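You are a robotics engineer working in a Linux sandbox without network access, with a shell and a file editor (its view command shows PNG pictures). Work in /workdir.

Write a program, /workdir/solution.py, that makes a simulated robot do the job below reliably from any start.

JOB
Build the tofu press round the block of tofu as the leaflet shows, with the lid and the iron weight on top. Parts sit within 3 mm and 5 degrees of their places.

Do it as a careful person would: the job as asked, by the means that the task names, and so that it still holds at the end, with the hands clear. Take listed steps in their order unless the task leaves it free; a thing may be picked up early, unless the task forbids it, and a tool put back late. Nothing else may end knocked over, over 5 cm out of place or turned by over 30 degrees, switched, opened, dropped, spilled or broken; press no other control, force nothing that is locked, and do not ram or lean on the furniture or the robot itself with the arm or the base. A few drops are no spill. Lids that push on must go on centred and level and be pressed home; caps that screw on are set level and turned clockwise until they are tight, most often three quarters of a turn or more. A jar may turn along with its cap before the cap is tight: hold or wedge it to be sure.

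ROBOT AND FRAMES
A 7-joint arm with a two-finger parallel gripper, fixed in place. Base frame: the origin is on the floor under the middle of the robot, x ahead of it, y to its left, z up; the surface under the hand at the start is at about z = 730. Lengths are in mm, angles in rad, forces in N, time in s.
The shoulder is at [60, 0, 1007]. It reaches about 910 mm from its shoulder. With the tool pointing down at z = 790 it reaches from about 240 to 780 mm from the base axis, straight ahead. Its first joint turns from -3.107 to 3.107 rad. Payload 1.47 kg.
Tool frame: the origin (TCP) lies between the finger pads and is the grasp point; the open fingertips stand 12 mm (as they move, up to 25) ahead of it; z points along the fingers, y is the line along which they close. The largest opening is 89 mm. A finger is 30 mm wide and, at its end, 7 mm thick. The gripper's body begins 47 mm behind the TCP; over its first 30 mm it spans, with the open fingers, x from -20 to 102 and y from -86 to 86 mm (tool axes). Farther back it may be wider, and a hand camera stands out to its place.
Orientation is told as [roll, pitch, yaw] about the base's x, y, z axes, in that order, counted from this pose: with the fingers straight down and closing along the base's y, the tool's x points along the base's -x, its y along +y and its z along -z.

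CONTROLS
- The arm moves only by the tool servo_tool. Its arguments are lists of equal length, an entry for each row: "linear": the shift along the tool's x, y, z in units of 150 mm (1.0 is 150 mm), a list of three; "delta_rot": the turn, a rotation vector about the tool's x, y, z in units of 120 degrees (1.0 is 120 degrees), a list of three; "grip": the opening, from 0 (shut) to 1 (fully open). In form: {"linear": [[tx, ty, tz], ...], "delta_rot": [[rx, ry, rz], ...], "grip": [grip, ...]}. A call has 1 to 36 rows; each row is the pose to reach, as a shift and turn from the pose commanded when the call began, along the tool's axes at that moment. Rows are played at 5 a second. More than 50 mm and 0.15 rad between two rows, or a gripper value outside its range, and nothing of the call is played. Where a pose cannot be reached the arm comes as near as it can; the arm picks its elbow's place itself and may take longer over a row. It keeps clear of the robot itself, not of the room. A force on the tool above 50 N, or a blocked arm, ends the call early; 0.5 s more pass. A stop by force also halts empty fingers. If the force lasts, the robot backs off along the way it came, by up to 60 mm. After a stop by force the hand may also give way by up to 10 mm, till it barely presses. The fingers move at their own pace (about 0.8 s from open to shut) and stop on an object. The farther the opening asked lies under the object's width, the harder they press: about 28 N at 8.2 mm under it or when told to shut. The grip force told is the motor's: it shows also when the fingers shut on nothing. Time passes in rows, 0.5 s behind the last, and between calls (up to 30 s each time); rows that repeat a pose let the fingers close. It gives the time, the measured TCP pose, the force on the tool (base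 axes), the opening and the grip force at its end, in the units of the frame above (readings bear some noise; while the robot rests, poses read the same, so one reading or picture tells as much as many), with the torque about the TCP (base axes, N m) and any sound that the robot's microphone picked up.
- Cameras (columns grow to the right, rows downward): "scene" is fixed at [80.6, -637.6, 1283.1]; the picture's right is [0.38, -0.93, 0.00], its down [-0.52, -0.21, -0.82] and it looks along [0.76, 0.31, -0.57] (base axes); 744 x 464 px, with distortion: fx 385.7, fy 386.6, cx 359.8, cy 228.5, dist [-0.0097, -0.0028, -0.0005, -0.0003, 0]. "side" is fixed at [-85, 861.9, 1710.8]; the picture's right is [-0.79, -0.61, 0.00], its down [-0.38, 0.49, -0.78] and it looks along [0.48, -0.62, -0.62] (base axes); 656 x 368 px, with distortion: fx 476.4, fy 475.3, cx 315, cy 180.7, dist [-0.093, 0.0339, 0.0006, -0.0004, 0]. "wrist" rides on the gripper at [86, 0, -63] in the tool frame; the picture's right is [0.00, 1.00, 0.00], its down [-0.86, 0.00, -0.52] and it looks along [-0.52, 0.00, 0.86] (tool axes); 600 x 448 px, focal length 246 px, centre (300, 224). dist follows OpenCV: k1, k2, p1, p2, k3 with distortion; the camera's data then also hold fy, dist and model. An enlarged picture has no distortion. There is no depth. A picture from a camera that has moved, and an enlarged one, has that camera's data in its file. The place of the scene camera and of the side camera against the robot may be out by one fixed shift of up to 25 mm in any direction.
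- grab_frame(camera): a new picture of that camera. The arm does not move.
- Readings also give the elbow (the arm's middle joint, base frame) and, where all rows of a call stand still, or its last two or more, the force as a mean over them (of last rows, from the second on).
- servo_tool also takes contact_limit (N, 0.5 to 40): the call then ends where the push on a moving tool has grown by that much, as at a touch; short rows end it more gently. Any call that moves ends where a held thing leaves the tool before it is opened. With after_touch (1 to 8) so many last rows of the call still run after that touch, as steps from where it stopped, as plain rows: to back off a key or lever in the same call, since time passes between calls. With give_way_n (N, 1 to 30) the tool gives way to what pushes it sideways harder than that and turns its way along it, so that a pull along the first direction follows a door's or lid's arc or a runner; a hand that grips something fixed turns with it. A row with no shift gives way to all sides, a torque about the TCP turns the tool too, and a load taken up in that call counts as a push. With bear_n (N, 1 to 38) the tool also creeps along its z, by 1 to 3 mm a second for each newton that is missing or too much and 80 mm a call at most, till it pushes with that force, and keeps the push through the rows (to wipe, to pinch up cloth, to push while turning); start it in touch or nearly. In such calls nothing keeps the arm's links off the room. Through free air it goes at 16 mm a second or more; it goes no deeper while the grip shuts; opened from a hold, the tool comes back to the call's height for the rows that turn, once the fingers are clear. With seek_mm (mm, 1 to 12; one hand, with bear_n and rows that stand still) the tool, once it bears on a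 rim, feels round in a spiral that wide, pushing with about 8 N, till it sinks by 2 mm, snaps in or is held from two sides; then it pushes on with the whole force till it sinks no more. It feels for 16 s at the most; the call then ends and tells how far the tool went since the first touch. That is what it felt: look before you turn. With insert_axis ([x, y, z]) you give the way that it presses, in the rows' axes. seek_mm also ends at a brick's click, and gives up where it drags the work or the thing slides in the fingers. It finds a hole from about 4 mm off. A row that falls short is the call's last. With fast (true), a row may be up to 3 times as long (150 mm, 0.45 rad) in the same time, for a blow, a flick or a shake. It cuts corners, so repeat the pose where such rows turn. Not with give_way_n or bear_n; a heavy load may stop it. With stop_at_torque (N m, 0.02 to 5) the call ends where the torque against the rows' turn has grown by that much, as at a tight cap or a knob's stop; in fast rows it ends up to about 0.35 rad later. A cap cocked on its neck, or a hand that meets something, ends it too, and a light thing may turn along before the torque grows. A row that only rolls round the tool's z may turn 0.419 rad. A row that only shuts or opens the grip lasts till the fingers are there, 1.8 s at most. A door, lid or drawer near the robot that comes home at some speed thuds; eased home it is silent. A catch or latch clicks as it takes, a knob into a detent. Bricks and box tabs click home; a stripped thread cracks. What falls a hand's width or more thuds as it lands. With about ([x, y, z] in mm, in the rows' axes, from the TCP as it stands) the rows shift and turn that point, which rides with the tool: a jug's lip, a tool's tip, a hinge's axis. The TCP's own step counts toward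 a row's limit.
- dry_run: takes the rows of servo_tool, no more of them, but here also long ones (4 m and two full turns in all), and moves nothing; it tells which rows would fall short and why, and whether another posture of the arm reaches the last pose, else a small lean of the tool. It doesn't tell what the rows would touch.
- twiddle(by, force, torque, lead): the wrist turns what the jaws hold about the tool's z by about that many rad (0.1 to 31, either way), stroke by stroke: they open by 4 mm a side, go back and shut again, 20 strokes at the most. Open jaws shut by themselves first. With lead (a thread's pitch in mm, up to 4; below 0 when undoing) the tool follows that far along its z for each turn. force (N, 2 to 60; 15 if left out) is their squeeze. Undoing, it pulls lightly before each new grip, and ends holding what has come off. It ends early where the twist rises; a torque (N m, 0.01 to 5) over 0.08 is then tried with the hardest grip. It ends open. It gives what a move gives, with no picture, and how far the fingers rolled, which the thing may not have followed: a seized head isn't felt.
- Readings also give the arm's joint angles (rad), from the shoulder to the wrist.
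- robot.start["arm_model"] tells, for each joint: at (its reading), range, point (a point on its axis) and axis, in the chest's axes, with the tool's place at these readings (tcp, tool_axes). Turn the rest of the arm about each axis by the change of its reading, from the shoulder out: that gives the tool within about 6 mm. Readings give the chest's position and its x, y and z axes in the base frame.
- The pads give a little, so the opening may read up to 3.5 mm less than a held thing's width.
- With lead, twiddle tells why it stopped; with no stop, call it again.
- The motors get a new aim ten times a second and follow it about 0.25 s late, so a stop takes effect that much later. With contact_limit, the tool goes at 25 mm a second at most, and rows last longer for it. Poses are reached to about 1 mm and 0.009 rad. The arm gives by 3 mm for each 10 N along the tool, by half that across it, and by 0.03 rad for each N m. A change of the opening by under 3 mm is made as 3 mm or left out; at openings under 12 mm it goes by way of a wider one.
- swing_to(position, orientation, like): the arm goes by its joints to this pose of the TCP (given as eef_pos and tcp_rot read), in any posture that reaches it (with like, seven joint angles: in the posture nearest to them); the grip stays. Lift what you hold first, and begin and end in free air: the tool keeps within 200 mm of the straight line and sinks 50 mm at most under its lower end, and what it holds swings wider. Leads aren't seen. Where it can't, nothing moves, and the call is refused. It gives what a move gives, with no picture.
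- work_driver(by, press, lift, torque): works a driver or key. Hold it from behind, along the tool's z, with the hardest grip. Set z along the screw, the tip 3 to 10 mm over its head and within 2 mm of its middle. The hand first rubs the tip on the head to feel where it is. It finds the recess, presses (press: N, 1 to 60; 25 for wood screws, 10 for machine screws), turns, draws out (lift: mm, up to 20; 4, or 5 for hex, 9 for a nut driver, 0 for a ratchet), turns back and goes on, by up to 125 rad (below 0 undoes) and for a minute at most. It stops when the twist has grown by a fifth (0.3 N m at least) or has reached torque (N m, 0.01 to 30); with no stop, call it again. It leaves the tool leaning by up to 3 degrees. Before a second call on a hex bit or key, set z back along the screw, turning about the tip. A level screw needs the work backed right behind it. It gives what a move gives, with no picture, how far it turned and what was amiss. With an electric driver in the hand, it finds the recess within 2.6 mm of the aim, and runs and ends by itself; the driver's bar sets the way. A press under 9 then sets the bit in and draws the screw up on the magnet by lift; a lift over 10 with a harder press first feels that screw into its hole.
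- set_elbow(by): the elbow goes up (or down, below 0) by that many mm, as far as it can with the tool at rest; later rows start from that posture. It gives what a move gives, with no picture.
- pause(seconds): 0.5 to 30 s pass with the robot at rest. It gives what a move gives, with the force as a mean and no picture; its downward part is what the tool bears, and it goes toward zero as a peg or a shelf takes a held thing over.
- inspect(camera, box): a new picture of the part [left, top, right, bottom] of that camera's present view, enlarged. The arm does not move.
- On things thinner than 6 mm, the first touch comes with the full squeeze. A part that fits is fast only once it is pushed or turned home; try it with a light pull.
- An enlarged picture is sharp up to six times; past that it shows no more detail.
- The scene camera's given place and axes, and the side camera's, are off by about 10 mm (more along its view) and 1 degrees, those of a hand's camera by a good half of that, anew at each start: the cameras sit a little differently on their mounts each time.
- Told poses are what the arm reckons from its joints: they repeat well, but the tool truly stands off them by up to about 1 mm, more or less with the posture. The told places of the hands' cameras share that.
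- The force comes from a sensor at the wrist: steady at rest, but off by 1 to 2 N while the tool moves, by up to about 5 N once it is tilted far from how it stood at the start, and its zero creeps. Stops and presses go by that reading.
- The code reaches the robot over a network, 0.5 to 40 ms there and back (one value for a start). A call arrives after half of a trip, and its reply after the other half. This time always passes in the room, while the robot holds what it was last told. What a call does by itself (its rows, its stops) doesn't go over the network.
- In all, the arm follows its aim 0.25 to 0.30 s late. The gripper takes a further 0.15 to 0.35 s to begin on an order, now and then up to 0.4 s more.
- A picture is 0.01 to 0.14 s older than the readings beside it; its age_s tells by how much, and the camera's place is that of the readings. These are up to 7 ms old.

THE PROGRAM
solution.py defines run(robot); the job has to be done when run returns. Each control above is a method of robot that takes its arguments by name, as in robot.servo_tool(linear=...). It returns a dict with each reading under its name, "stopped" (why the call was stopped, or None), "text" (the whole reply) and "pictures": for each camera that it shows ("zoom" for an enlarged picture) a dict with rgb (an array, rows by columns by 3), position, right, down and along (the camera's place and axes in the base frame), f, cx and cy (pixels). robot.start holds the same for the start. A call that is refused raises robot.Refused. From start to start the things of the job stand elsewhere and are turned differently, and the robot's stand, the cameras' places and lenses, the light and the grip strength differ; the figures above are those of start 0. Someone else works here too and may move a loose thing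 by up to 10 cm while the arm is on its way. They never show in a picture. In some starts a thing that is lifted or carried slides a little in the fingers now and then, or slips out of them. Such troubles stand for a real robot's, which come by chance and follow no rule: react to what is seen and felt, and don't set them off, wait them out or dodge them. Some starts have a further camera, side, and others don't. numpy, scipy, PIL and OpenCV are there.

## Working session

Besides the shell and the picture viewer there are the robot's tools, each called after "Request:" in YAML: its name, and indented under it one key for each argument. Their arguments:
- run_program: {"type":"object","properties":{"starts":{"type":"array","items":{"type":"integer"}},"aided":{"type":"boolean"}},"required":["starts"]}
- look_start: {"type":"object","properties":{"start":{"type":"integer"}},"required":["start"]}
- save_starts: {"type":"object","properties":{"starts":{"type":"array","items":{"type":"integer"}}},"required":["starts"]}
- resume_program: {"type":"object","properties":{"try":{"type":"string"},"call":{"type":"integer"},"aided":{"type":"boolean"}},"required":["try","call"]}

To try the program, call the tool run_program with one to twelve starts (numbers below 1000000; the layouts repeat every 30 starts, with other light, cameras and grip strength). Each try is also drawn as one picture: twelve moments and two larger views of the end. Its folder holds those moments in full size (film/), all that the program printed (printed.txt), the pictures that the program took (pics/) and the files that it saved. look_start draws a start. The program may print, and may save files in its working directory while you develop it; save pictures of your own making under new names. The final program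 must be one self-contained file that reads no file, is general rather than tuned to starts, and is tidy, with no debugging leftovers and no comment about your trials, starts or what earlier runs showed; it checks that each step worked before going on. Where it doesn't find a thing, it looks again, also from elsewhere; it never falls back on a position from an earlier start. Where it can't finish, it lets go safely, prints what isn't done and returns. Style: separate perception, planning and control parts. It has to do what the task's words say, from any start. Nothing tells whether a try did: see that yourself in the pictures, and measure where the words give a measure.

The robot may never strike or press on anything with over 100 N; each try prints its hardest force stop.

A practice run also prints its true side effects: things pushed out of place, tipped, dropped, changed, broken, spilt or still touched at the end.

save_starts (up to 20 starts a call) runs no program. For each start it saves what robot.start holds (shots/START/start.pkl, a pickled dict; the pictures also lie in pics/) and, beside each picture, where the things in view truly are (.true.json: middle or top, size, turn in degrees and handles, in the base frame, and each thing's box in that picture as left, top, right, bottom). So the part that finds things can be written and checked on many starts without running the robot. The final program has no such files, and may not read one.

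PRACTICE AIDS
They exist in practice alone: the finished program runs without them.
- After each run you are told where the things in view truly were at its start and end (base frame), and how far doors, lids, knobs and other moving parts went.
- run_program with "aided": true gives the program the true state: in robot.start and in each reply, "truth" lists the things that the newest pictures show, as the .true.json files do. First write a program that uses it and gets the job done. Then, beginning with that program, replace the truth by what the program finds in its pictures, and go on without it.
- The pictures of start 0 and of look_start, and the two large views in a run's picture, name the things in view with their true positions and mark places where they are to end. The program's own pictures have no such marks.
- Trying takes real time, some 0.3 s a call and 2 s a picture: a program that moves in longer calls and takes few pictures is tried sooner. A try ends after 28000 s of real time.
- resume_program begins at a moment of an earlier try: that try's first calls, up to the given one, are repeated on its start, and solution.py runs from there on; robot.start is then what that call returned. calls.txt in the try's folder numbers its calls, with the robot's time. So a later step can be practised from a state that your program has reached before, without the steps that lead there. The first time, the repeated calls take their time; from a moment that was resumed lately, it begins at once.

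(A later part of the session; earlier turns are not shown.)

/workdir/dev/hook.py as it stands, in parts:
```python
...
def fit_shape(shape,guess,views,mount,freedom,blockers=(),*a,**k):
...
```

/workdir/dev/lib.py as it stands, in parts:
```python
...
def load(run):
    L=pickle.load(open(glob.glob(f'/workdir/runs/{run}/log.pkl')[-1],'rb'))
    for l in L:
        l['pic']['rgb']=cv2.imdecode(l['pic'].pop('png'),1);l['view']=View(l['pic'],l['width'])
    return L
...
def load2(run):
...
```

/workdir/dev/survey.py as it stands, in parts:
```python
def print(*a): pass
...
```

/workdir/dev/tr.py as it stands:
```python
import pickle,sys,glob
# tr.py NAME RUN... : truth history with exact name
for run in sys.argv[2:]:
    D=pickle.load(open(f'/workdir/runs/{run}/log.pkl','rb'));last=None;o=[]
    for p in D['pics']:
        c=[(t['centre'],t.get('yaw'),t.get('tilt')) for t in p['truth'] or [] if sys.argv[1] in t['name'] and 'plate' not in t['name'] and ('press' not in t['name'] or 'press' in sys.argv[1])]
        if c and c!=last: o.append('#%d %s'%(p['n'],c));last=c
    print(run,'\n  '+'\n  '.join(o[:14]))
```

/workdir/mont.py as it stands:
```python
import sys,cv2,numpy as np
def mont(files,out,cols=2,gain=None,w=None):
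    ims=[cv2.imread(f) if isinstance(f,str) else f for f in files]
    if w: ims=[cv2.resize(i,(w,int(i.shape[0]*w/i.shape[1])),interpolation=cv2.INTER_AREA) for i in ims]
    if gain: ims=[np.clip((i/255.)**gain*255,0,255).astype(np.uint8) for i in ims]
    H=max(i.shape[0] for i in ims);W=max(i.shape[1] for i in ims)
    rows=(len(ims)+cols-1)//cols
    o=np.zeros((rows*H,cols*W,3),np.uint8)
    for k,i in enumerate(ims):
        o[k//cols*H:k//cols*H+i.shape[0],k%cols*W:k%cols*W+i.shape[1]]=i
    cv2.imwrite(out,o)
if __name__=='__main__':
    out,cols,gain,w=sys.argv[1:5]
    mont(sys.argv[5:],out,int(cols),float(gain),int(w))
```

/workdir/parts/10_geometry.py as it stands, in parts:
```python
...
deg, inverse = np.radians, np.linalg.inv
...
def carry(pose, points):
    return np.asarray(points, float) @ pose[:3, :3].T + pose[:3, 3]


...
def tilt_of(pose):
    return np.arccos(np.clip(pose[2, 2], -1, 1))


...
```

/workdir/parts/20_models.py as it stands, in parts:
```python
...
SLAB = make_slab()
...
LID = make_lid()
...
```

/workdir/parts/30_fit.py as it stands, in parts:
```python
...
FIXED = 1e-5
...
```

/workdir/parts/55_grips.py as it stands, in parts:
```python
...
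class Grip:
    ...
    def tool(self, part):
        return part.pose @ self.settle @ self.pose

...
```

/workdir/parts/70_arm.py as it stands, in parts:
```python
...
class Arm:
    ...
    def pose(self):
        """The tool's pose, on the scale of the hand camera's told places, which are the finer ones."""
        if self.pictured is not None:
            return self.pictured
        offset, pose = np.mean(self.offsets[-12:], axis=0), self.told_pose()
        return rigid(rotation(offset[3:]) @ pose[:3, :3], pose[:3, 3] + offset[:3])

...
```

```bash
cd /workdir && for s in 19 14 16 17; do echo == $s; python3 dev/tr.py slab 037_start$s | tail -n 1; python3 - $s <<'E'
import pickle,sys
D=pickle.load(open(f'/workdir/runs/037_start{sys.argv[1]}/log.pkl','rb'));last=None;o=[]
for p in D['pics']:
    c=[(t['centre'],t.get('tilt')) for t in p['truth'] or [] if 'ring' in t['name']]
    if c and c!=last: o.append('#%d %s'%(p['n'],c));last=c
print(o[-4:])
E
sed -n '/^> insert ring/,$p' runs/037_start$s/log.txt | grep -E "track_held|track_press|HOME.*ring|track_seated ring|#.*(contact|rows 2 )" | sed -E 's/ d \(.*//; s/ err.*//; s/ servo rows / r/; s/  */ /g; s/stopped in row.*/TOUCH/' | cut -c1-130; done
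```

```text
== 19
  #4 [([587.0, 53.0, 743.0], -132.0, 0)]
['#382 [([616.0, -342.0, 864.0], 0)]', '#385 [([587.0, 52.0, 924.0], 1)]', '#388 [([588.0, 52.0, 899.0], 1)]', '#396 [([589.0, 51.0, 831.0], 0)]']
 fit378 track_press press sc 0.78 n 561 [587.46 51.53 755.22] yaw 47.64 tilt 0.33
 #386 r8 {'contact_limit': 3.0} t543.4 pos [587.7 52. 910.8] F [-0.1 0.2 -4.7] w 55.5 gf 25.5 
 fit379 track_held ring weight sc 0.91 n 55 [587.60 51.39 899.27] yaw 137.89 tilt 0.11
 fit380 track_press press sc 0.79 n 487 [587.78 51.52 754.81] yaw 47.61 tilt 0.30
 #390 r36 {'contact_limit': 2.0} t552.5 pos [588.4 51.3 843.3] F [-0.8 0.2 -2.9] w 55.5 gf 25.7 
 HOME seat ring weight True (0.62 -0.40 0.37 | 0.15 0.20 0.30)
 #391 r2 t553.5 pos [588.2 51.3 843.6] F [-0.2 0.3 -4.6] w 55.5 gf 26.0 
 #392 r2 t554.9 pos [588.8 50.9 843.8] F [-0.2 0.4 -0.1] w 68.4 gf 0.1 
 #393 r8 {'contact_limit': 8.0} t557.0 pos [587.8 51.7 873.8] F [ 0. 0.3 -0.1] w 68.4 gf 0.1 
 fit381 track_press press sc 0.78 n 559 [587.78 51.65 754.99] yaw 47.64 tilt 0.28
 fit382 track_seated ring weight sc 0.83 n 48 [588.27 51.20 844.17] yaw -12.24 tilt 0.29
 HOME adopt ring weight True (0.10 -1.10 -0.83 | -0.05 0.05 -59.88)
 fit383 track_press press sc 0.64 n 2049 [587.35 51.56 754.98] yaw 47.64 tilt 0.08
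 fit388 track_seated ring weight sc 0.78 n 164 [588.45 50.64 844.57] yaw 47.09 tilt 0.58
 HOME inspect_press ring weight True (0.14 -1.43 -0.41 | -0.44 -0.48 -0.54)
== 14
  #4 [([494.0, 100.0, 743.0], 30.0, 0)]
['#301 [([702.0, -186.0, 864.0], 0)]', '#304 [([495.0, 99.0, 921.0], 1)]', '#307 [([496.0, 100.0, 897.0], 1)]', '#319 [([496.0, 100.0, 831.0], 0)]']
 fit276 track_press press sc 0.82 n 571 [495.93 100.67 752.97] yaw 29.41 tilt 0.20
 #305 r7 {'contact_limit': 3.0} t451.3 pos [495.8 100.2 908.8] F [-0.2 0.3 -4.2] w 55.1 gf 26.6 
 fit277 track_held ring weight sc 0.85 n 58 [497.29 100.60 895.80] yaw 119.71 tilt 0.30
 fit278 track_press press sc 0.82 n 495 [496.33 100.55 752.95] yaw 29.41 tilt 0.22
 #309 r3 {'contact_limit': 3.0} t453.8 pos [495.7 100.2 909.9] F [-0.1 0.3 -4.6] w 55.1 gf 26.3 
 fit279 track_held ring weight sc 0.85 n 58 [496.45 100.93 898.19] yaw 119.70 tilt 0.32
 fit280 track_press press sc 0.81 n 502 [495.84 100.72 753.11] yaw 29.44 tilt 0.22
 #313 r36 {'contact_limit': 2.0} t463.1 pos [495.3 100.1 843.5] F [-0.3 0.4 -4.3] w 55.1 gf 26.6 TOUCH
 HOME seat ring weight True (0.18 -0.11 0.44 | 0.01 -0.26 0.19)
 #314 r2 t464.1 pos [495.7 100.1 843.9] F [-0.2 0.6 -4.2] w 55.1 gf 26.8 
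 #315 r2 t465.4 pos [495.7 100.1 843.9] F [0. 0.4 0. ] w 67.9 gf 0.0 
 #316 r9 {'contact_limit': 8.0} t467.7 pos [495.5 100.7 874.1] F [-0.1 0.3 -0.2] w 67.9 gf 0.0 
 fit281 track_press press sc 0.82 n 561 [496.23 100.74 753.10] yaw 29.40 tilt 0.18
 fit282 track_seated ring weight sc 0.82 n 51 [496.97 100.83 843.06] yaw -30.62 tilt 0.36
 HOME adopt ring weight True (0.47 -0.52 -0.04 | -0.20 -0.12 -60.02)
 fit283 track_press press sc 0.67 n 1976 [495.74 100.50 753.35] yaw 29.41 tilt 0.11
 fit288 track_seated ring weight sc 0.72 n 184 [496.52 100.41 843.51] yaw 29.76 tilt 0.56
 HOME inspect_press ring weight True (0.53 -0.73 0.17 | -0.46 0.03 0.35)
== 16
  #4 [([532.0, 133.0, 743.0], 14.0, 0)]
['#262 [([696.0, -17.0, 865.0], 0)]', '#265 [([532.0, 134.0, 924.0], 0)]', '#268 [([533.0, 134.0, 898.0], 0)]', '#276 [([534.0, 134.0, 831.0], 0)]']
 fit149 track_press press sc 0.80 n 536 [533.72 133.32 754.26] yaw 14.47 tilt 0.04
 #266 r8 {'contact_limit': 3.0} t410.9 pos [533.5 132.6 909.3] F [-0.2 -0.3 -4.2] w 55.6 gf 28.2 
 fit150 track_held ring weight sc 0.87 n 56 [533.44 133.28 897.76] yaw -75.53 tilt 0.08
 fit151 track_press press sc 0.82 n 458 [533.43 133.44 754.30] yaw 14.48 tilt 0.05
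 #270 r36 {'contact_limit': 2.0} t420.3 pos [533.8 133.2 842.5] F [-0.5 -0.2 -2.8] w 55.6 gf 27.3 TOUCH
 HOME seat ring weight True (0.03 -0.41 0.55 | -0.03 0.04 -0.04)
 #271 r2 t421.2 pos [533.7 133.1 843. ] F [-0.2 -0.4 -4.1] w 55.6 gf 27.7 
 #272 r2 t422.6 pos [533.7 133.1 843. ] F [-0.3 -0.4 0.6] w 68.5 gf 0.1 
 #273 r9 {'contact_limit': 8.0} t424.9 pos [533.3 133.1 872.7] F [-0.1 -0.2 0.5] w 68.5 gf 0.0 
 fit152 track_press press sc 0.82 n 557 [533.61 133.38 754.56] yaw 14.45 tilt 0.03
 fit153 track_seated ring weight sc 0.81 n 48 [533.99 133.58 844.00] yaw 103.71 tilt 0.30
 HOME adopt ring weight True (0.36 0.17 -0.56 | 0.29 -0.14 89.26)
 fit154 track_press press sc 0.69 n 1950 [533.34 133.52 754.74] yaw 14.51 tilt 0.21
 fit159 track_seated ring weight sc 0.75 n 174 [533.69 134.32 844.44] yaw 14.88 tilt 0.60
 HOME inspect_press ring weight True (0.57 0.45 -0.30 | 0.15 -0.70 0.37)
== 17
  #4 [([505.0, 27.0, 743.0], 10.0, 0)]
['#262 [([506.0, 28.0, 922.0], 0)]', '#265 [([506.0, 28.0, 897.0], 0)]', '#269 [([506.0, 28.0, 898.0], 0)]', '#277 [([507.0, 27.0, 831.0], 0)]']
 fit161 track_press press sc 0.82 n 306 [505.42 26.42 753.35] yaw 9.85 tilt 0.07
 #263 r7 {'contact_limit': 3.0} t411.1 pos [504. 39.3 922.1] F [ 1. 0.2 -3.5] w 56.0 gf 21.2 
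 fit162 track_held ring weight sc 0.96 n 62 [504.28 33.01 912.28] yaw 99.94 tilt 0.14
 fit163 track_press press sc 0.82 n 310 [505.37 26.36 753.41] yaw 9.86 tilt 0.09
 #267 r3 {'contact_limit': 3.0} t413.5 pos [504. 38.6 922.6] F [ 1.3 0.1 -3.4] w 56.0 gf 21.0 
 fit164 track_held ring weight sc 0.96 n 62 [504.60 32.97 912.90] yaw 99.95 tilt 0.13
 fit165 track_press press sc 0.81 n 309 [505.59 26.65 753.25] yaw 9.86 tilt 0.06
 #271 r36 {'contact_limit': 2.0} t422.9 pos [504.4 38.6 855.4] F [ 0.8 -0.1 -2.5] w 56.0 gf 20.9 TOUCH
 HOME seat ring weight True (0.08 -0.23 -0.29 | -0.32 -0.12 0.12)
 #272 r2 t424.0 pos [504.3 38.1 855.9] F [ 0.8 0.5 -3.9] w 56.0 gf 20.5 
 #273 r2 t425.3 pos [504.3 38.1 855.9] F [0.8 0.6 0.9] w 67.6 gf 0.0 
 #274 r8 {'contact_limit': 8.0} t427.4 pos [501.3 55.9 879.7] F [1. 0.3 0.5] w 67.6 gf 0.0 
 fit166 track_press press sc 0.83 n 504 [505.48 26.44 753.22] yaw 9.86 tilt 0.12
 fit167 track_seated ring weight sc 0.91 n 63 [506.04 26.77 842.83] yaw -50.02 tilt 0.36
 HOME adopt ring weight True (0.38 0.12 -0.39 | -0.23 0.11 -59.88)
 #278 r2 t431.0 pos [501. 55.5 948.4] F [0.6 0.3 0.4] w 67.6 gf 0.0 
 fit168 track_press press sc 0.71 n 1932 [505.72 27.56 753.48] yaw 9.85 tilt 0.18
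 fit173 track_seated ring weight sc 0.75 n 190 [506.32 27.74 843.45] yaw 8.92 tilt 0.20
 HOME inspect_press ring weight True (0.39 0.18 -0.03 | 0.16 -0.17 -0.94)
```

```bash
cd /workdir && V=1 ./sm 037_start19 | cut -c1-130; grep TOFU runs/037_start*/log.txt | awk '{$1="";print}' | tr '\n' ';' | cut -c1-1500
```

```text
== 037_start19
> survey 
> take tofu insert w56.0 grasp (0.0 0.0 -16.4 | 0.0 0.0 180.0) spare 120 [448.1 -150.7 783.3]
  HOME seat tofu True (0.0 -0.2 -0.8 | 0.0 -0.1 0.1)
  HOME adopt tofu True (0.4 -0.1 -0.9 | -0.1 -0.0 0.0)
> take long board insert w9.0 grasp (0.0 0.0 9.3 | 0.0 0.0 0.0) spare 99 [592.0 323.3 815.0]
   #96 r24 {'bear_n': 2.5} t157.7 pos [614.9  27.7 833.9] F [-0.2  0.6  2. ] w 8.7 gf 26.0  
  HOME seat long board True (-0.5 0.2 0.4 | 0.1 0.5 0.1)
  HOME adopt long board True (1.0 -0.0 1.7 | 0.2 -1.3 0.0)
> take long board insert w9.0 grasp (0.0 0.0 9.3 | 0.0 0.0 0.0) spare 71 [637.9 298.8 815.0]
  HOME seat long board True (-0.8 0.0 0.6 | 0.0 0.6 0.1)
  HOME adopt long board True (-0.2 0.5 0.6 | 0.3 0.3 0.0)
> take short board insert w9.0 grasp (0.0 0.0 9.3 | 0.0 0.0 0.0) spare 145 [500.2 372.1 807.0]
  HOME seat short board True (-0.3 0.0 -0.5 | 0.0 0.2 0.0)
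  HOME adopt short board True (-0.4 0.0 -0.0 | 0.0 0.2 0.0)
> take short board insert w9.0 grasp (0.0 0.0 9.3 | 0.0 0.0 0.0) spare 124 [546.1 347.7 807.0]
  HOME seat short board True (-0.2 -0.2 -0.3 | 0.0 0.2 -0.0)
  HOME adopt short board True (-0.5 -0.2 0.3 | 0.0 0.2 0.0)
> take lid insert w18.0 grasp (-0.5 0.9 46.8 | -10.4 6.0 119.6) spare 22 [749.9 -282.1 741.9]
  HOME seat lid False (-0.1 -0.1 6.2 | 0.0 0.2 0.0)
  HOME seat lid False (0.0 -0.4 6.1 | 0.7 0.5 0.5)
  HOME seat lid False (-0.1 0.1 6.5 | 0.2 0.3 0.0)
  HOME seat lid False (-0.2 -0.4 6.5 | 1.0 0.6 0.5)
> set_down lid
> take lid insert w18.0 grasp (0.0 0.0 45.0 | 0.0 0.0 105.0) spare 169 [320.0 -490.0 741.9]
  HOME seat lid True (0.1 0.0 -0.1 | -0.1 -0.0 -0.1)
  HOME adopt lid True (-0.0 0.2 -0.9 | 0.3 0.1 0.4)
> take ring weight insert w56.0 grasp (0.0 0.0 -1.4 | 0.0 0.0 150.0) spare 73 [614.7 -342.4 758.3]
  HOME seat ring weight True (0.6 -0.4 0.3 | 0.1 0.2 0.3)
  HOME adopt ring weight True (0.1 -1.1 -0.8 | -0.0 0.0 -59.8)
> views_round ring weight
  HOME inspect_press long board True (0.4 0.3 0.1 | 0.5 -0.1 0.0)
  HOME inspect_press long board True (-0.3 0.0 0.4 | -0.2 0.0 0.1)
  HOME inspect_press short board True (-0.4 0.0 0.1 | 0.6 0.3 -0.6)
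  HOME inspect_press short board True (-0.0 -0.1 0.2 | -0.2 -0.0 0.1)
  HOME inspect_press ring weight True (0.1 -1.4 -0.4 | -0.4 -0.4 -0.5)
real 700.683788394928
 TOFU [-0.01 0.05 0. ] [0. 0.]; TOFU [-0.3 -0.08 0. ] [0. 0.]; TOFU [-0.68 -0.25 0. ] [0. 0.]; TOFU [-0.82 -0.22 0. ] [0. 0.]; TOFU [-0.76 -0.38 0. ] [0. 0.]; TOFU [0.06 0.02 0. ] [0. 1.]; TOFU [0.47 0.26 0. ] [0. 1.]; TOFU [0.91 0.43 0. ] [0. 1.]; TOFU [0.76 0.28 0. ] [0. 1.]; TOFU [0.42 0.09 0. ] [0. 0.]; TOFU [0.03 0.12 0. ] [1. 1.]; TOFU [0.04 0.34 0. ] [1. 1.]; TOFU [0.11 0.41 0. ] [1. 1.]; TOFU [0.11 0.39 0. ] [1. 1.]; TOFU [0.1 0.31 0. ] [1. 1.]; TOFU [0.29 0.1 0. ] [1. 0.]; TOFU [0.27 0.19 0. ] [1. 0.]; TOFU [0.26 0.25 0. ] [1. 0.]; TOFU [0.24 0.21 0. ] [1. 0.]; TOFU [0.01 0.34 0. ] [1. 0.]; TOFU [0.07 0.02 0. ] [1. 0.]; TOFU [0.11 0.22 0. ] [1. 0.]; TOFU [0.2 0.29 0. ] [1. 0.]; TOFU [0.09 0.33 0. ] [1. 0.]; TOFU [-0.08 0.14 0. ] [1. 0.]; TOFU [-0.11 0.28 0. ] [0. 0.]; TOFU [0.04 0.01 0. ] [0. 0.]; TOFU [0.53 0.14 0. ] [0. 0.]; TOFU [0.65 0.08 0. ] [0. 0.]; TOFU [0.47 0.4 0. ] [0. 0.]; TOFU [0.22 0.45 0. ] [0. 0.];
```

```bash
cd /workdir && n=$(grep -n "^> take lid" runs/037_start19/log.txt | head -1 | cut -d: -f1); tail -n +$n runs/037_start19/log.txt | head -90 | grep -vE "track_press" | sed -E 's/ d \(.*\) true/ true/; s/ err.*//; s/ servo rows / r/; s/  */ /g; s/stopped in row ([0-9]+).*/TOUCH\1/; s/\{.contact_limit.: ([0-9.]*)\}/cl\1/' | cut -c1-150 | head -64
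```

```text
> take lid insert w18.0 grasp (-0.53 0.93 46.88 | -10.47 6.04 119.64)(0.00 0.00 0.00 | 0.00 0.00 0.00) spare 22 [749.91 -282.13 741.93] yaw 39.30 tilt
 #218 r17 t330.0 pos [ 729.9 -274.3 906.3] F [-0.2 0.3 -0.6] w 50.1 gf 0.1 
 fit130 track lid sc 0.89 n 106 [751.08 -282.18 742.02] yaw 39.28 tilt 0.18 true [751.0, -281.0, 765.0] 39.0 top 800.0
 fit131 track lid sc 0.89 n 106 [751.08 -282.19 742.06] yaw 39.27 tilt 0.06 true [751.0, -281.0, 765.0] 39.0 top 800.0
 #221 r5 t332.8 pos [ 742.9 -277.9 838.7] F [-0.3 0.3 -0.3] w 50.1 gf 0.0 
 fit132 track lid sc 0.89 n 92 [750.93 -281.60 741.34] yaw 39.32 tilt 0.38 true [751.0, -281.0, 765.0] 39.0 top 800.0
 fit133 track lid sc 0.89 n 92 [750.91 -281.60 741.46] yaw 39.27 tilt 0.07 true [751.0, -281.0, 765.0] 39.0 top 800.0
 #224 r13 cl3.0 t337.3 pos [ 750.3 -280.7 788.1] F [-0.2 0.3 -0.5] w 50.1 gf 0.2 
 #225 r2 t339.1 pos [ 750.2 -281.2 788.3] F [-0.1 0.4 -0.3] w 17.7 gf 26.3 
 #226 r10 t341.6 pos [ 750.4 -280.9 906.2] F [ 0. 0.3 -1. ] w 17.7 gf 26.1 
 TRUTH pressing lid [752.0, -281.0, 884.0] 39.0 tilt 0
 fit134 track_held lid sc 0.76 n 66 [752.39 -281.81 891.42] yaw 158.15 tilt 1.18 true [752.0, -281.0, 884.0] 39.0 top 919.0
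> insert lid
 #229 r15 t346.6 pos [586.2 52.2 947.2] F [ 0. 0.3 -1. ] w 17.7 gf 26.0 
 TRUTH pressing lid [588.0, 52.0, 924.0] 49.0 tilt 1
 #232 r7 cl3.0 t349.9 pos [586.4 51.9 922.6] F [-0.2 0.4 -0.7] w 17.7 gf 25.8 
 TRUTH pressing lid [588.0, 52.0, 900.0] 49.0 tilt 1
 fit136 track_held lid sc 0.71 n 64 [591.63 51.98 911.17] yaw 169.17 tilt 0.22 true [588.0, 52.0, 900.0] 49.0 top 936.0
 fit144 track_held lid sc 0.73 n 66 [591.91 51.71 911.27] yaw 169.36 tilt 0.24 true [588.0, 52.0, 900.0] 49.0 top 936.0
 #236 r3 cl3.0 t352.6 pos [584.1 52.1 919.7] F [-0.1 0.3 -0.9] w 17.7 gf 26.1 
 fit149 track_held lid sc 0.66 n 65 [588.63 52.89 907.21] yaw 168.34 tilt 0.64 true [585.0, 52.0, 897.0] 49.0 top 932.0
 fit157 track_held lid sc 0.71 n 73 [590.19 49.92 907.69] yaw 168.54 tilt 2.87 true [585.0, 52.0, 897.0] 49.0 top 932.0
 #240 r3 cl3.0 t355.3 pos [580.9 54. 918. ] F [-0.2 0.2 -0.7] w 17.7 gf 25.8 
 fit162 track_held lid sc 0.60 n 66 [583.97 53.85 905.25] yaw 170.71 tilt 3.68 true [581.0, 54.0, 895.0] 49.0 top 932.0
 #244 r3 cl3.0 t357.9 pos [577.9 53.1 915.2] F [ 0. 0.3 -0.5] w 17.7 gf 25.9 
 fit175 track_held lid sc 0.65 n 66 [580.93 52.81 900.92] yaw 167.12 tilt 0.17 true [579.0, 53.0, 892.0] 47.0 top 928.0
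 fit179 track_held lid sc 0.70 n 66 [571.67 54.60 893.16] yaw 165.32 tilt 0.47 true [579.0, 53.0, 892.0] 47.0 top 928.0
 fit188 track_held lid sc 0.67 n 66 [579.59 52.71 900.11] yaw 166.09 tilt 0.25 true [579.0, 53.0, 892.0] 47.0 top 928.0
 fit196 track_held lid sc 0.70 n 66 [580.19 52.35 900.54] yaw 167.01 tilt 0.62 true [579.0, 53.0, 892.0] 47.0 top 928.0
 #249 r4 t361.0 pos [586.3 51.8 946.8] F [-0.3 0.2 -1.1] w 17.7 gf 25.4 
 #252 r7 cl3.0 t364.3 pos [586.6 51.5 921.8] F [-0.2 0.2 -0.6] w 17.7 gf 25.7 
 fit201 track_held lid sc 0.61 n 64 [590.80 52.04 909.44] yaw 166.60 tilt 0.91 true [588.0, 52.0, 899.0] 48.0 top 935.0
 fit205 track_held lid sc 0.66 n 65 [587.58 51.82 906.47] yaw 167.46 tilt 0.51 true [588.0, 52.0, 899.0] 48.0 top 935.0
 fit209 track_held lid sc 0.72 n 73 [592.81 50.40 910.78] yaw 169.24 tilt 0.44 true [588.0, 52.0, 899.0] 48.0 top 935.0
 #256 r4 cl3.0 t367.2 pos [583.1 53.3 919.2] F [-0.2 0.3 -0.7] w 17.7 gf 26.2 
 fit214 track_held lid sc 0.66 n 65 [586.64 53.48 905.86] yaw 167.33 tilt 0.57 true [584.0, 53.0, 896.0] 47.0 top 931.0
 #260 r3 cl3.0 t369.9 pos [581.2 51.9 917.4] F [-0.3 0.2 -0.9] w 17.7 gf 26.2 
 fit227 track_held lid sc 0.67 n 66 [585.80 51.73 904.51] yaw 167.72 tilt 0.80 true [582.0, 52.0, 894.0] 47.0 top 930.0
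 fit235 track_held lid sc 0.70 n 73 [586.47 49.59 904.57] yaw 167.01 tilt 3.22 true [582.0, 52.0, 894.0] 47.0 top 930.0
 #264 r3 cl3.0 t372.6 pos [579.9 55.4 916.2] F [-0.2 0.3 -0.8] w 17.7 gf 26.0 
 fit240 track_held lid sc 0.60 n 68 [581.53 55.25 903.27] yaw 168.96 tilt 4.07 true [580.0, 55.0, 893.0] 47.0 top 931.0
 fit253 track_held lid sc 0.61 n 66 [580.99 55.65 901.77] yaw 167.34 tilt 4.18 true [580.0, 55.0, 893.0] 47.0 top 931.0
 #269 r3 t375.4 pos [576.7 53.1 939.6] F [-0.1 0.2 -0.9] w 17.7 gf 25.8 
 TRUTH pressing lid [578.0, 53.0, 916.0] 46.0 tilt 1
 #272 r8 cl3.0 t378.9 pos [577.2 54.2 914.1] F [-0.3 0.2 -0.9] w 17.7 gf 25.6 
 fit266 track_held lid sc 0.63 n 67 [579.19 54.34 899.34] yaw 166.50 tilt 0.04 true [578.0, 54.0, 891.0] 46.0 top 927.0
 fit274 track_held lid sc 0.69 n 73 [580.22 51.98 899.11] yaw 165.76 tilt 4.24 true [578.0, 54.0, 891.0] 46.0 top 927.0
 #276 r3 cl3.0 t381.5 pos [577.3 56.2 915.6] F [-0.3 0.2 -0.8] w 17.7 gf 25.6 
 fit279 track_held lid sc 0.60 n 68 [578.32 56.62 901.62] yaw 168.16 tilt 4.32 true [577.0, 57.0, 892.0] 47.0 top 930.0
 #280 r3 cl3.0 t384.2 pos [576.5 54.6 914.5] F [-0.2 0.2 -0.9] w 17.7 gf 26.3 
 fit292 track_held lid sc 0.61 n 68 [577.90 54.19 898.64] yaw 165.95 tilt 0.41 true [578.0, 55.0, 891.0] 45.0 top 927.0
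 fit300 track_held lid sc 0.65 n 76 [579.27 51.95 898.50] yaw 164.93 tilt 4.33 true [578.0, 55.0, 891.0] 45.0 top 927.0
 #284 r3 cl3.0 t386.9 pos [577.5 56.5 915.6] F [-0.1 0.1 -1. ] w 17.7 gf 26.0 
 fit305 track_held lid sc 0.58 n 69 [577.97 56.29 902.26] yaw 167.34 tilt 4.34 true [577.0, 57.0, 893.0] 46.0 top 931.0
 fit318 track_held lid sc 0.59 n 67 [578.05 57.09 900.55] yaw 165.68 tilt 4.53 true [577.0, 57.0, 893.0] 46.0 top 931.0
 fit323 track_held lid sc 0.62 n 64 [572.75 58.52 893.04] yaw 163.76 tilt 13.42 true [577.0, 57.0, 893.0] 46.0 top 931.0
 #289 r5 t390.2 pos [577.5 53.8 947.1] F [-0.4 0.3 -1.1] w 17.7 gf 26.4 
 #292 r8 cl3.0 t393.7 pos [577.5 54.7 921.6] F [-0.5 0.3 -0.9] w 17.7 gf 26.1 
 fit331 track_held lid sc 0.75 n 64 [581.77 53.95 907.94] yaw 166.69 tilt 0.27 true [582.0, 54.0, 900.0] 47.0 top 943.0
 #296 r8 cl3.0 t397.2 pos [577.7 53.8 892.2] F [-0.5 0.2 -1. ] w 17.7 gf 26.3 
 TRUTH pressing lid [582.0, 53.0, 870.0] 47.0 tilt 10
 fit333 track_held lid sc 0.76 n 64 [582.51 53.39 877.81] yaw 166.93 tilt 0.18 true [582.0, 53.0, 870.0] 47.0 top 913.0
> seat lid
 #300 r36 cl2.0 t405.3 pos [578.6 53.8 869.2] F [-0.3 0.3 -0.9] w 17.7 gf 25.9 TOUCH31
```

```bash
cd /workdir && cat > dev/t22.py <<'E'
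exec(open('/workdir/dev/lib.py').read())
for run in sys.argv[1:]:
    P,F=load2(run)
    ts=[t for p in P for t in p['truth'] or [] if 'slab' in t['name']][-1]['centre'][:2]
    st={}
    for i,f in enumerate(F):
        if f['who']!='track_press' or f['score']<.5: continue
        n=len(f['solids']);slab=f['pose']
        bl=[(slab@p,h+1) for p,h in f['solids'][1:]]+list(f['blockers'])
        g=fit_shape(SLAB,slab,f['V'],f['mount'],f['freedom'],bl,(3,1.5,1.5),**f['k'])
        st.setdefault((n,len(f['V'])),[]).append(np.r_[slab[:2,3]-ts,g.pose[:2,3]-ts,g.score,g.seen])
    print(run)
    for k,v in st.items(): print('  ',k,len(v),np.mean(v,0).round(1),np.std(v,0)[:4].round(1))
    del P,F
E
PYTHONPATH=$PYTHONPATH:/workdir python3 dev/t22.py 037_start19 037_start14 037_start16 037_start17
```

```text
037_start19
   (1, 1) 5 [ 0.3 -0.8  0.3 -0.8  0.9 67.4] [0.1 0.2 0.1 0.2]
   (2, 1) 6 [ 0.4 -0.8  0.1 -1.   0.9 54.8] [0.3 0.2 0.3 0.2]
   (9, 1) 6 [ 0.3 -0.9  0.  -1.   0.9 29.3] [0.1 0.1 0.1 0.1]
   (16, 1) 6 [ 0.2 -1.  -0.1 -0.9  0.9 19.9] [0.2 0.1 0.2 0.1]
   (23, 1) 6 [ 0.4 -1.1 -0.2 -1.   0.9 15.9] [0.2 0.3 0.2 0.1]
   (30, 1) 29 [ 0.5 -1.   0.3 -1.   1.  22.3] [0.2 0.3 0.2 0.3]
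   (32, 1) 3 [ 0.7 -1.4 -0.1 -0.9  0.9 19.6] [0.1 0.1 0.2 0. ]
   (33, 3) 1 [ 0.4 -1.4  0.  -1.2  0.9 78.3] [0. 0. 0. 0.]
037_start14
   (1, 1) 5 [ 0.5 -0.2  0.5 -0.2  0.9 79.3] [0.1 0.2 0.1 0.2]
   (2, 1) 6 [ 1.2 -0.3  0.7 -0.2  0.9 60.4] [0.2 0.4 0.2 0.3]
   (9, 1) 6 [ 1.5  0.5  1.   0.   0.9 28.7] [0.2 0.1 0.2 0.2]
   (16, 1) 6 [ 1.9  0.4  1.2  0.2  0.9 21.3] [0.1 0.1 0.1 0.2]
   (23, 1) 7 [ 2.   0.5  1.1  0.4  0.9 17. ] [0.2 0.2 0.1 0.1]
   (30, 1) 13 [ 1.4  0.2  0.9 -0.   0.9 24.7] [0.3 0.2 0.2 0.2]
   (32, 1) 4 [ 2.1  0.7  1.3  0.3  0.9 22.4] [0.2 0.1 0.2 0.1]
   (33, 3) 1 [ 1.7  0.5  1.2  0.4  0.8 90.6] [0. 0. 0. 0.]
037_start16
   (1, 1) 5 [ 0.5  0.3  0.5  0.3  0.9 57.1] [0.1 0.1 0.1 0.1]
   (2, 1) 7 [ 1.6  0.3  0.6  0.   0.8 54.6] [0.3 0.1 0.2 0.1]
   (9, 1) 6 [ 1.2  0.5  0.8  0.1  0.9 26.5] [0.1 0.2 0.1 0.1]
   (16, 1) 6 [ 1.5  0.1  1.  -0.1  0.9 29.1] [0.1 0.2 0.1 0.2]
   (23, 1) 6 [ 1.5  0.3  0.7 -0.   0.9 23. ] [0.2 0.1 0.1 0.2]
   (30, 1) 5 [ 1.   0.3  0.7  0.2  0.7 20.4] [0.3 0.1 0.4 0.2]
   (32, 1) 3 [ 1.6  0.4  1.   0.1  1.  29.9] [0.1 0.  0.1 0. ]
   (33, 3) 1 [ 1.3  0.5  0.8  0.2  0.8 95.7] [0. 0. 0. 0.]
037_start17
   (1, 1) 5 [-0.2  0.7 -0.2  0.7  0.9 63.6] [0.1 0.1 0.1 0.1]
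   (2, 1) 6 [ 0.5  0.9 -0.3  0.9  0.9 54.8] [0.1 0.3 0.2 0.3]
   (9, 1) 6 [ 0.8  1.1  0.2  1.   0.9 25.6] [0.1 0.3 0.2 0.3]
   (16, 1) 6 [ 0.5  1.7  0.2  1.7  0.9 20.1] [0.2 0.1 0.1 0.2]
   (23, 1) 6 [ 0.3  1.3 -0.2  1.1  0.9 20.8] [0.2 0.5 0.3 0.7]
   (30, 1) 5 [ 0.5  0.1 -0.6  0.3  0.9 21.8] [0.2 0.8 0.4 0.4]
   (32, 1) 4 [ 0.5 -0.5 -0.4 -0.4  0.9 25.4] [0.1 0.1 0.1 0.1]
   (33, 3) 1 [ 0.7  0.6 -0.2  0.5  0.8 96.9] [0. 0. 0. 0.]
```

```bash
cd /workdir && cat dev/sf.py; PYTHONPATH=$PYTHONPATH:/workdir python3 dev/sf.py 037_start19 fit134 fit136 fit162
```

```text
exec(open('/workdir/dev/lib.py').read())
P,F=load2(sys.argv[1]);ims=[]
for a in sys.argv[2:]:
    if a[0]=='p': ims.append(draw(P[int(a[1:])]['view'],None,[]));continue
    f=F[int(a.rstrip('r'))]
    for v in f['V'][:6]: ims.append(draw(v,f['mount'],[] if a[-1]=='r' else [(f['shape'],f['pose'])],f['blockers']))
mont(ims,'pics/sf.png',2 if len(ims)<5 else 3)Traceback (most recent call last):
  File "/workdir/dev/sf.py", line 5, in <module>
    f=F[int(a.rstrip('r'))]
        ~~~^^^^^^^^^^^^^^^
ValueError: invalid literal for int() with base 10: 'fit134'
```

View /workdir/pics/sf.png

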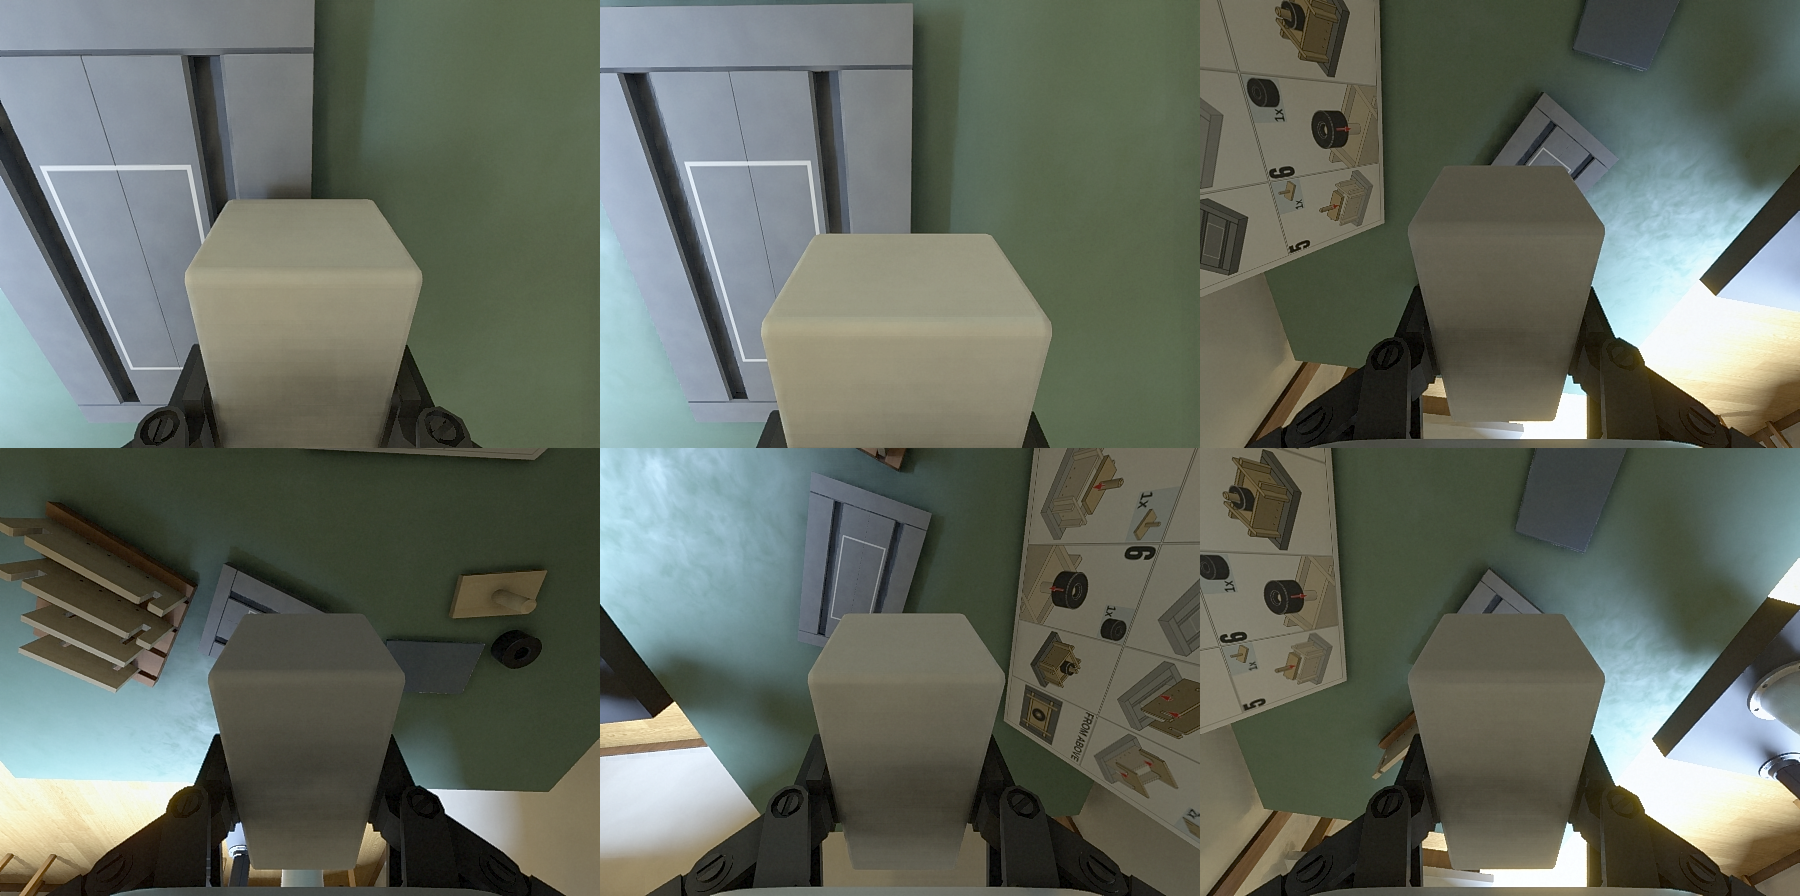

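```bash
cd /workdir && PYTHONPATH=$PYTHONPATH:/workdir python3 dev/sf.py 037_start19 134 136r 136 162
```

```text
(no output)
```

View /workdir/pics/sf.png

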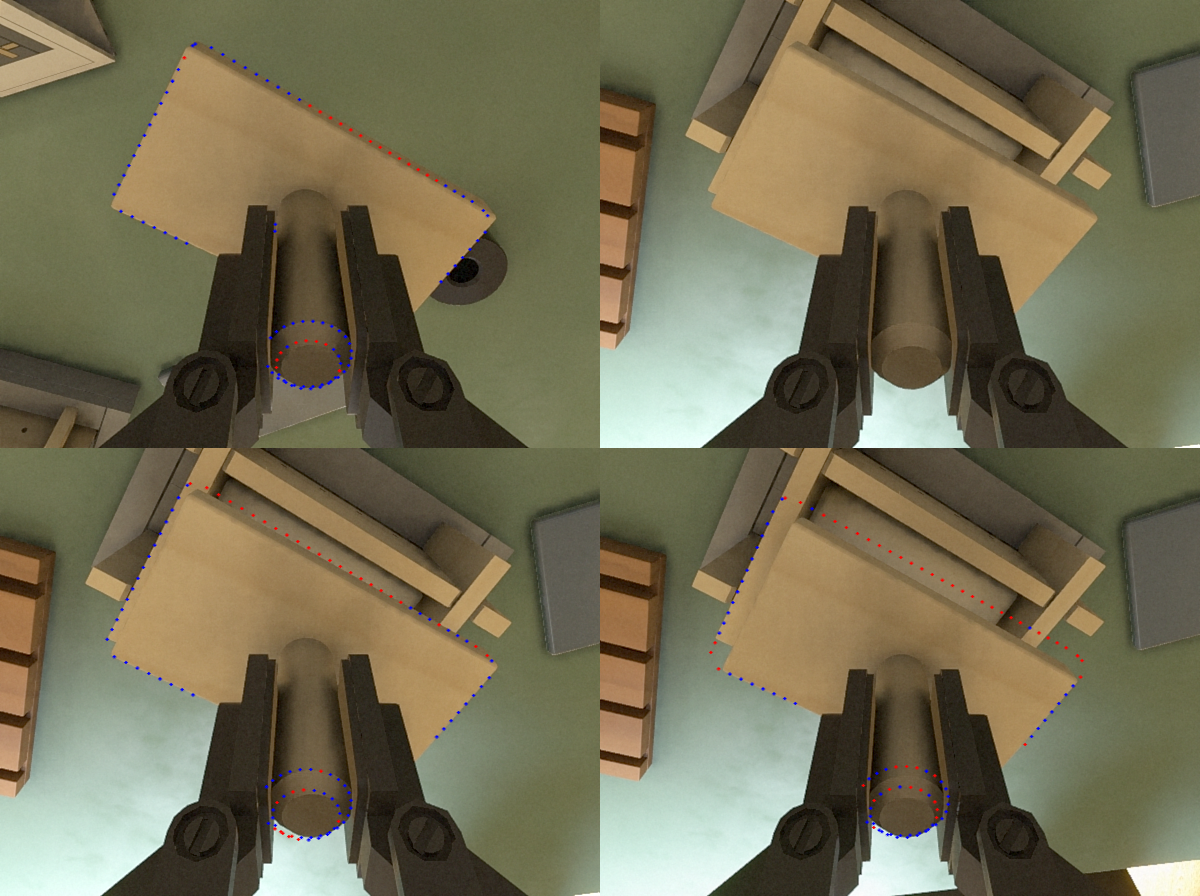

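```bash
cd /workdir && cat > dev/t23.py <<'E'
exec(open('/workdir/dev/lib.py').read())
for run in sys.argv[1:]:
    P,F=load2(run)
    G={}
    for f in F:
        if f['who']=='track_held' and f['name']=='lid': G.setdefault(f['views'][0],[]).append(f)
    clean=None;o=[]
    slab=[f for f in F if f['who']=='track_press'][-1]['pose']
    for idx,fs in G.items():
        best=None
        for f in fs:
            if best is None or f['score']>best['score']+.02: best=f
        v=best['V'][0];held=best['solids'][0][0]@inverse(LID.solids[0][0]);pose=best['pose']@held
        t=[t for t in P[idx]['truth'] if 'lid' in t['name']]
        err=lambda p:(carry(p,Z*23)-t[0]['centre']).round(0)[:2].tolist()+[round(np.degrees(tilt_of(p))-t[0]['tilt'])] if t else None
        if np.hypot(*(pose-slab)[:2,3])>100: clean=inverse(v.tool)@pose;o.append('\n  clean %.2f %s'%(best['score'],err(pose)));continue
        u=fit_shape(LID,v.tool@clean,[v],best['mount'],(FIXED,)*6,best['blockers'],(1.5,))
        o.append('z%.0f H0 %.2f H1 %.2f e0 %s e1 %s'%(pose[2,3]-slab[2,3]-60,u.score,best['score'],err(u.pose),err(pose)))
    print(run,'\n     '.join(o[:12]))
    del P,F
E
PYTHONPATH=$PYTHONPATH:/workdir python3 dev/t23.py 037_start{19,14,15,16,17,7} 036_start{14,3,12} 033_start{7,8} | sed 's/\.0,/,/g' 
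```

```text
037_start19 
  clean 0.76 [-1, -0, 1]
     z64 H0 0.64 H1 0.73 e0 [-1, 0, -1] e1 [2, 0, -1]
     z63 H0 0.64 H1 0.71 e0 [-0, 0, -1] e1 [7, -3, 2]
     z62 H0 0.64 H1 0.60 e0 [-1, 0, 1] e1 [9, -1, 2]
     z53 H0 0.69 H1 0.70 e0 [-0, -0, -1] e1 [-0, -0, -1]
     z53 H0 0.68 H1 0.70 e0 [-0, -0, -1] e1 [0, -0, 0]
     z63 H0 0.65 H1 0.72 e0 [-1, -0, 0] e1 [4, -1, -1]
     z62 H0 0.64 H1 0.66 e0 [-0, 0, 1] e1 [6, -0, 1]
     z62 H0 0.63 H1 0.70 e0 [-0, 0, 1] e1 [9, -3, 3]
     z61 H0 0.68 H1 0.60 e0 [-1, 1, 1] e1 [9, -1, 1]
     z61 H0 0.68 H1 0.61 e0 [-1, 1, 1] e1 [9, -1, 1]
     z60 H0 0.69 H1 0.69 e0 [-0, 0, -1] e1 [11, -4, 3]
037_start14 
  clean 0.87 [-0, 0, -1]
     z61 H0 0.55 H1 0.76 e0 [-0, -0, -1] e1 [-0, -0, -1]
     z63 H0 0.47 H1 0.68 e0 [-1, -1, -1] e1 [1, 1, 1]
     z58 H0 0.49 H1 0.72 e0 [-1, -1, 1] e1 [-1, -1, 0]
     z64 H0 0.46 H1 0.65 e0 [-1, -1, 1] e1 [1, 1, 2]
     z64 H0 0.46 H1 0.72 e0 [-1, -1, 1] e1 [-0, 0, 1]
     z57 H0 0.47 H1 0.70 e0 [-1, -1, -1] e1 [-0, -0, 0]
     z63 H0 0.44 H1 0.69 e0 [-1, -1, -1] e1 [1, 1, 1]
     z57 H0 0.48 H1 0.77 e0 [-1, -1, 0] e1 [-0, -1, 0]
     z60 H0 0.45 H1 0.75 e0 [-1, -1, 0] e1 [-1, -1, 0]
     z30 H0 0.45 H1 0.85 e0 [-1, -0, 0] e1 [-1, -0, 0]
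037_start15 
  clean 0.86 [-1, 0, 0]
     z61 H0 0.74 H1 0.81 e0 [-0, 1, 0] e1 [1, 1, 0]
     z30 H0 0.88 H1 0.88 e0 [-0, 1, 0] e1 [-0, 1, 0]
037_start16 
  clean 0.85 [-1, 1, 1]
     z60 H0 0.84 H1 0.85 e0 [-0, 0, 0] e1 [-1, 0, 0]
     z30 H0 0.72 H1 0.73 e0 [-0, -0, -1] e1 [-0, -0, 0]
037_start17 
  clean 0.88 [-1, -0, 1]
     z59 H0 0.88 H1 0.89 e0 [-1, -1, -1] e1 [-1, -1, -1]
     z29 H0 0.69 H1 0.69 e0 [-1, -0, -1] e1 [-1, -1, -1]
037_start7 
  clean 0.91 [-1, 1, 0]
     z60 H0 0.84 H1 0.85 e0 [-1, 1, 0] e1 [-1, 1, 0]
     z30 H0 0.84 H1 0.85 e0 [-1, 1, 0] e1 [-1, 1, 0]
036_start14 
  clean 0.87 [-0, -0, 0]
     z60 H0 0.66 H1 0.75 e0 [0, -1, 1] e1 [-0, -1, 2]
     z59 H0 0.61 H1 0.79 e0 [-0, -1, 0] e1 [-1, -1, -2]
     z30 H0 0.56 H1 0.85 e0 [0, -1, 0] e1 [0, -1, 0]
     z30 H0 0.57 H1 0.86 e0 [-0, -1, -1] e1 [-0, -1, 0]
     z29 H0 0.57 H1 0.85 e0 [-0, -1, 1] e1 [-0, -1, 0]
036_start3 
  clean 0.92 [0, -0, 0]
     z60 H0 0.79 H1 0.79 e0 [-0, -0, 0] e1 [-0, -0, 0]
     z29 H0 0.88 H1 0.91 e0 [-0, -1, 0] e1 [-1, -1, 0]
036_start12 
  clean 0.88 [-0, 1, 0]
     z60 H0 0.86 H1 0.86 e0 [-0, 1, 0] e1 [-0, 1, 0]
     z60 H0 0.86 H1 0.86 e0 [-1, 1, 0] e1 [-1, 1, -1]
     z29 H0 0.68 H1 0.71 e0 [-1, 1, 0] e1 [-2, 1, 0]
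     z30 H0 0.67 H1 0.70 e0 [-1, 1, 1] e1 [-1, 1, -1]
033_start7 
  clean 0.92 [-2, 1, 0]
     z60 H0 0.86 H1 0.86 e0 [-1, 1, -1] e1 [-1, 1, -1]
     z30 H0 0.86 H1 0.85 e0 [-1, 1, -1] e1 [-1, 1, 0]
     z-2 H0 0.42 H1 0.75 e0 [-1, 1, 0] e1 [-1, 1, 4]
     z49 H0 0.34 H1 0.85 e0 [-1, 1, 0] e1 [-1, 0, 0]
     z60 H0 0.32 H1 0.84 e0 [-1, 1, 0] e1 [-1, 0, 0]
     z30 H0 0.32 H1 0.83 e0 [-1, 0, 0] e1 [-2, 0, 0]
     z-0 H0 0.52 H1 0.86 e0 [-0, 1, 0] e1 [-1, 0, 0]
033_start8 
  clean 0.85 [-0, -0, 0]
     z59 H0 0.85 H1 0.85 e0 [-0, 1, 0] e1 [-0, 1, 0]
     z30 H0 0.85 H1 0.86 e0 [-0, 0, 0] e1 [-0, -0, 0]
     z-1 H0 0.44 H1 0.77 e0 [-0, 1, 0] e1 [1, -1, 4]
     z48 H0 0.30 H1 0.86 e0 [-0, 0, 0] e1 [-0, 0, 0]
     z59 H0 0.31 H1 0.81 e0 [-0, 1, -1] e1 [-0, 1, -1]
     z29 H0 0.30 H1 0.85 e0 [0, 0, 0] e1 [0, -0, 0]
     z22 H0 0.29 H1 0.82 e0 [-0, 0, -3] e1 [0, -1, -2]
     z44 H0 0.31 H1 0.86 e0 [-1, 0, -3] e1 [-1, 0, -1]
     z60 H0 0.32 H1 0.83 e0 [-0, -0, 1] e1 [-0, -0, -1]
     z30 H0 0.34 H1 0.86 e0 [0, -0, 3] e1 [0, -0, 0]
     z-0 H0 0.54 H1 0.89 e0 [0, 1, 3] e1 [0, 1, 0]
```

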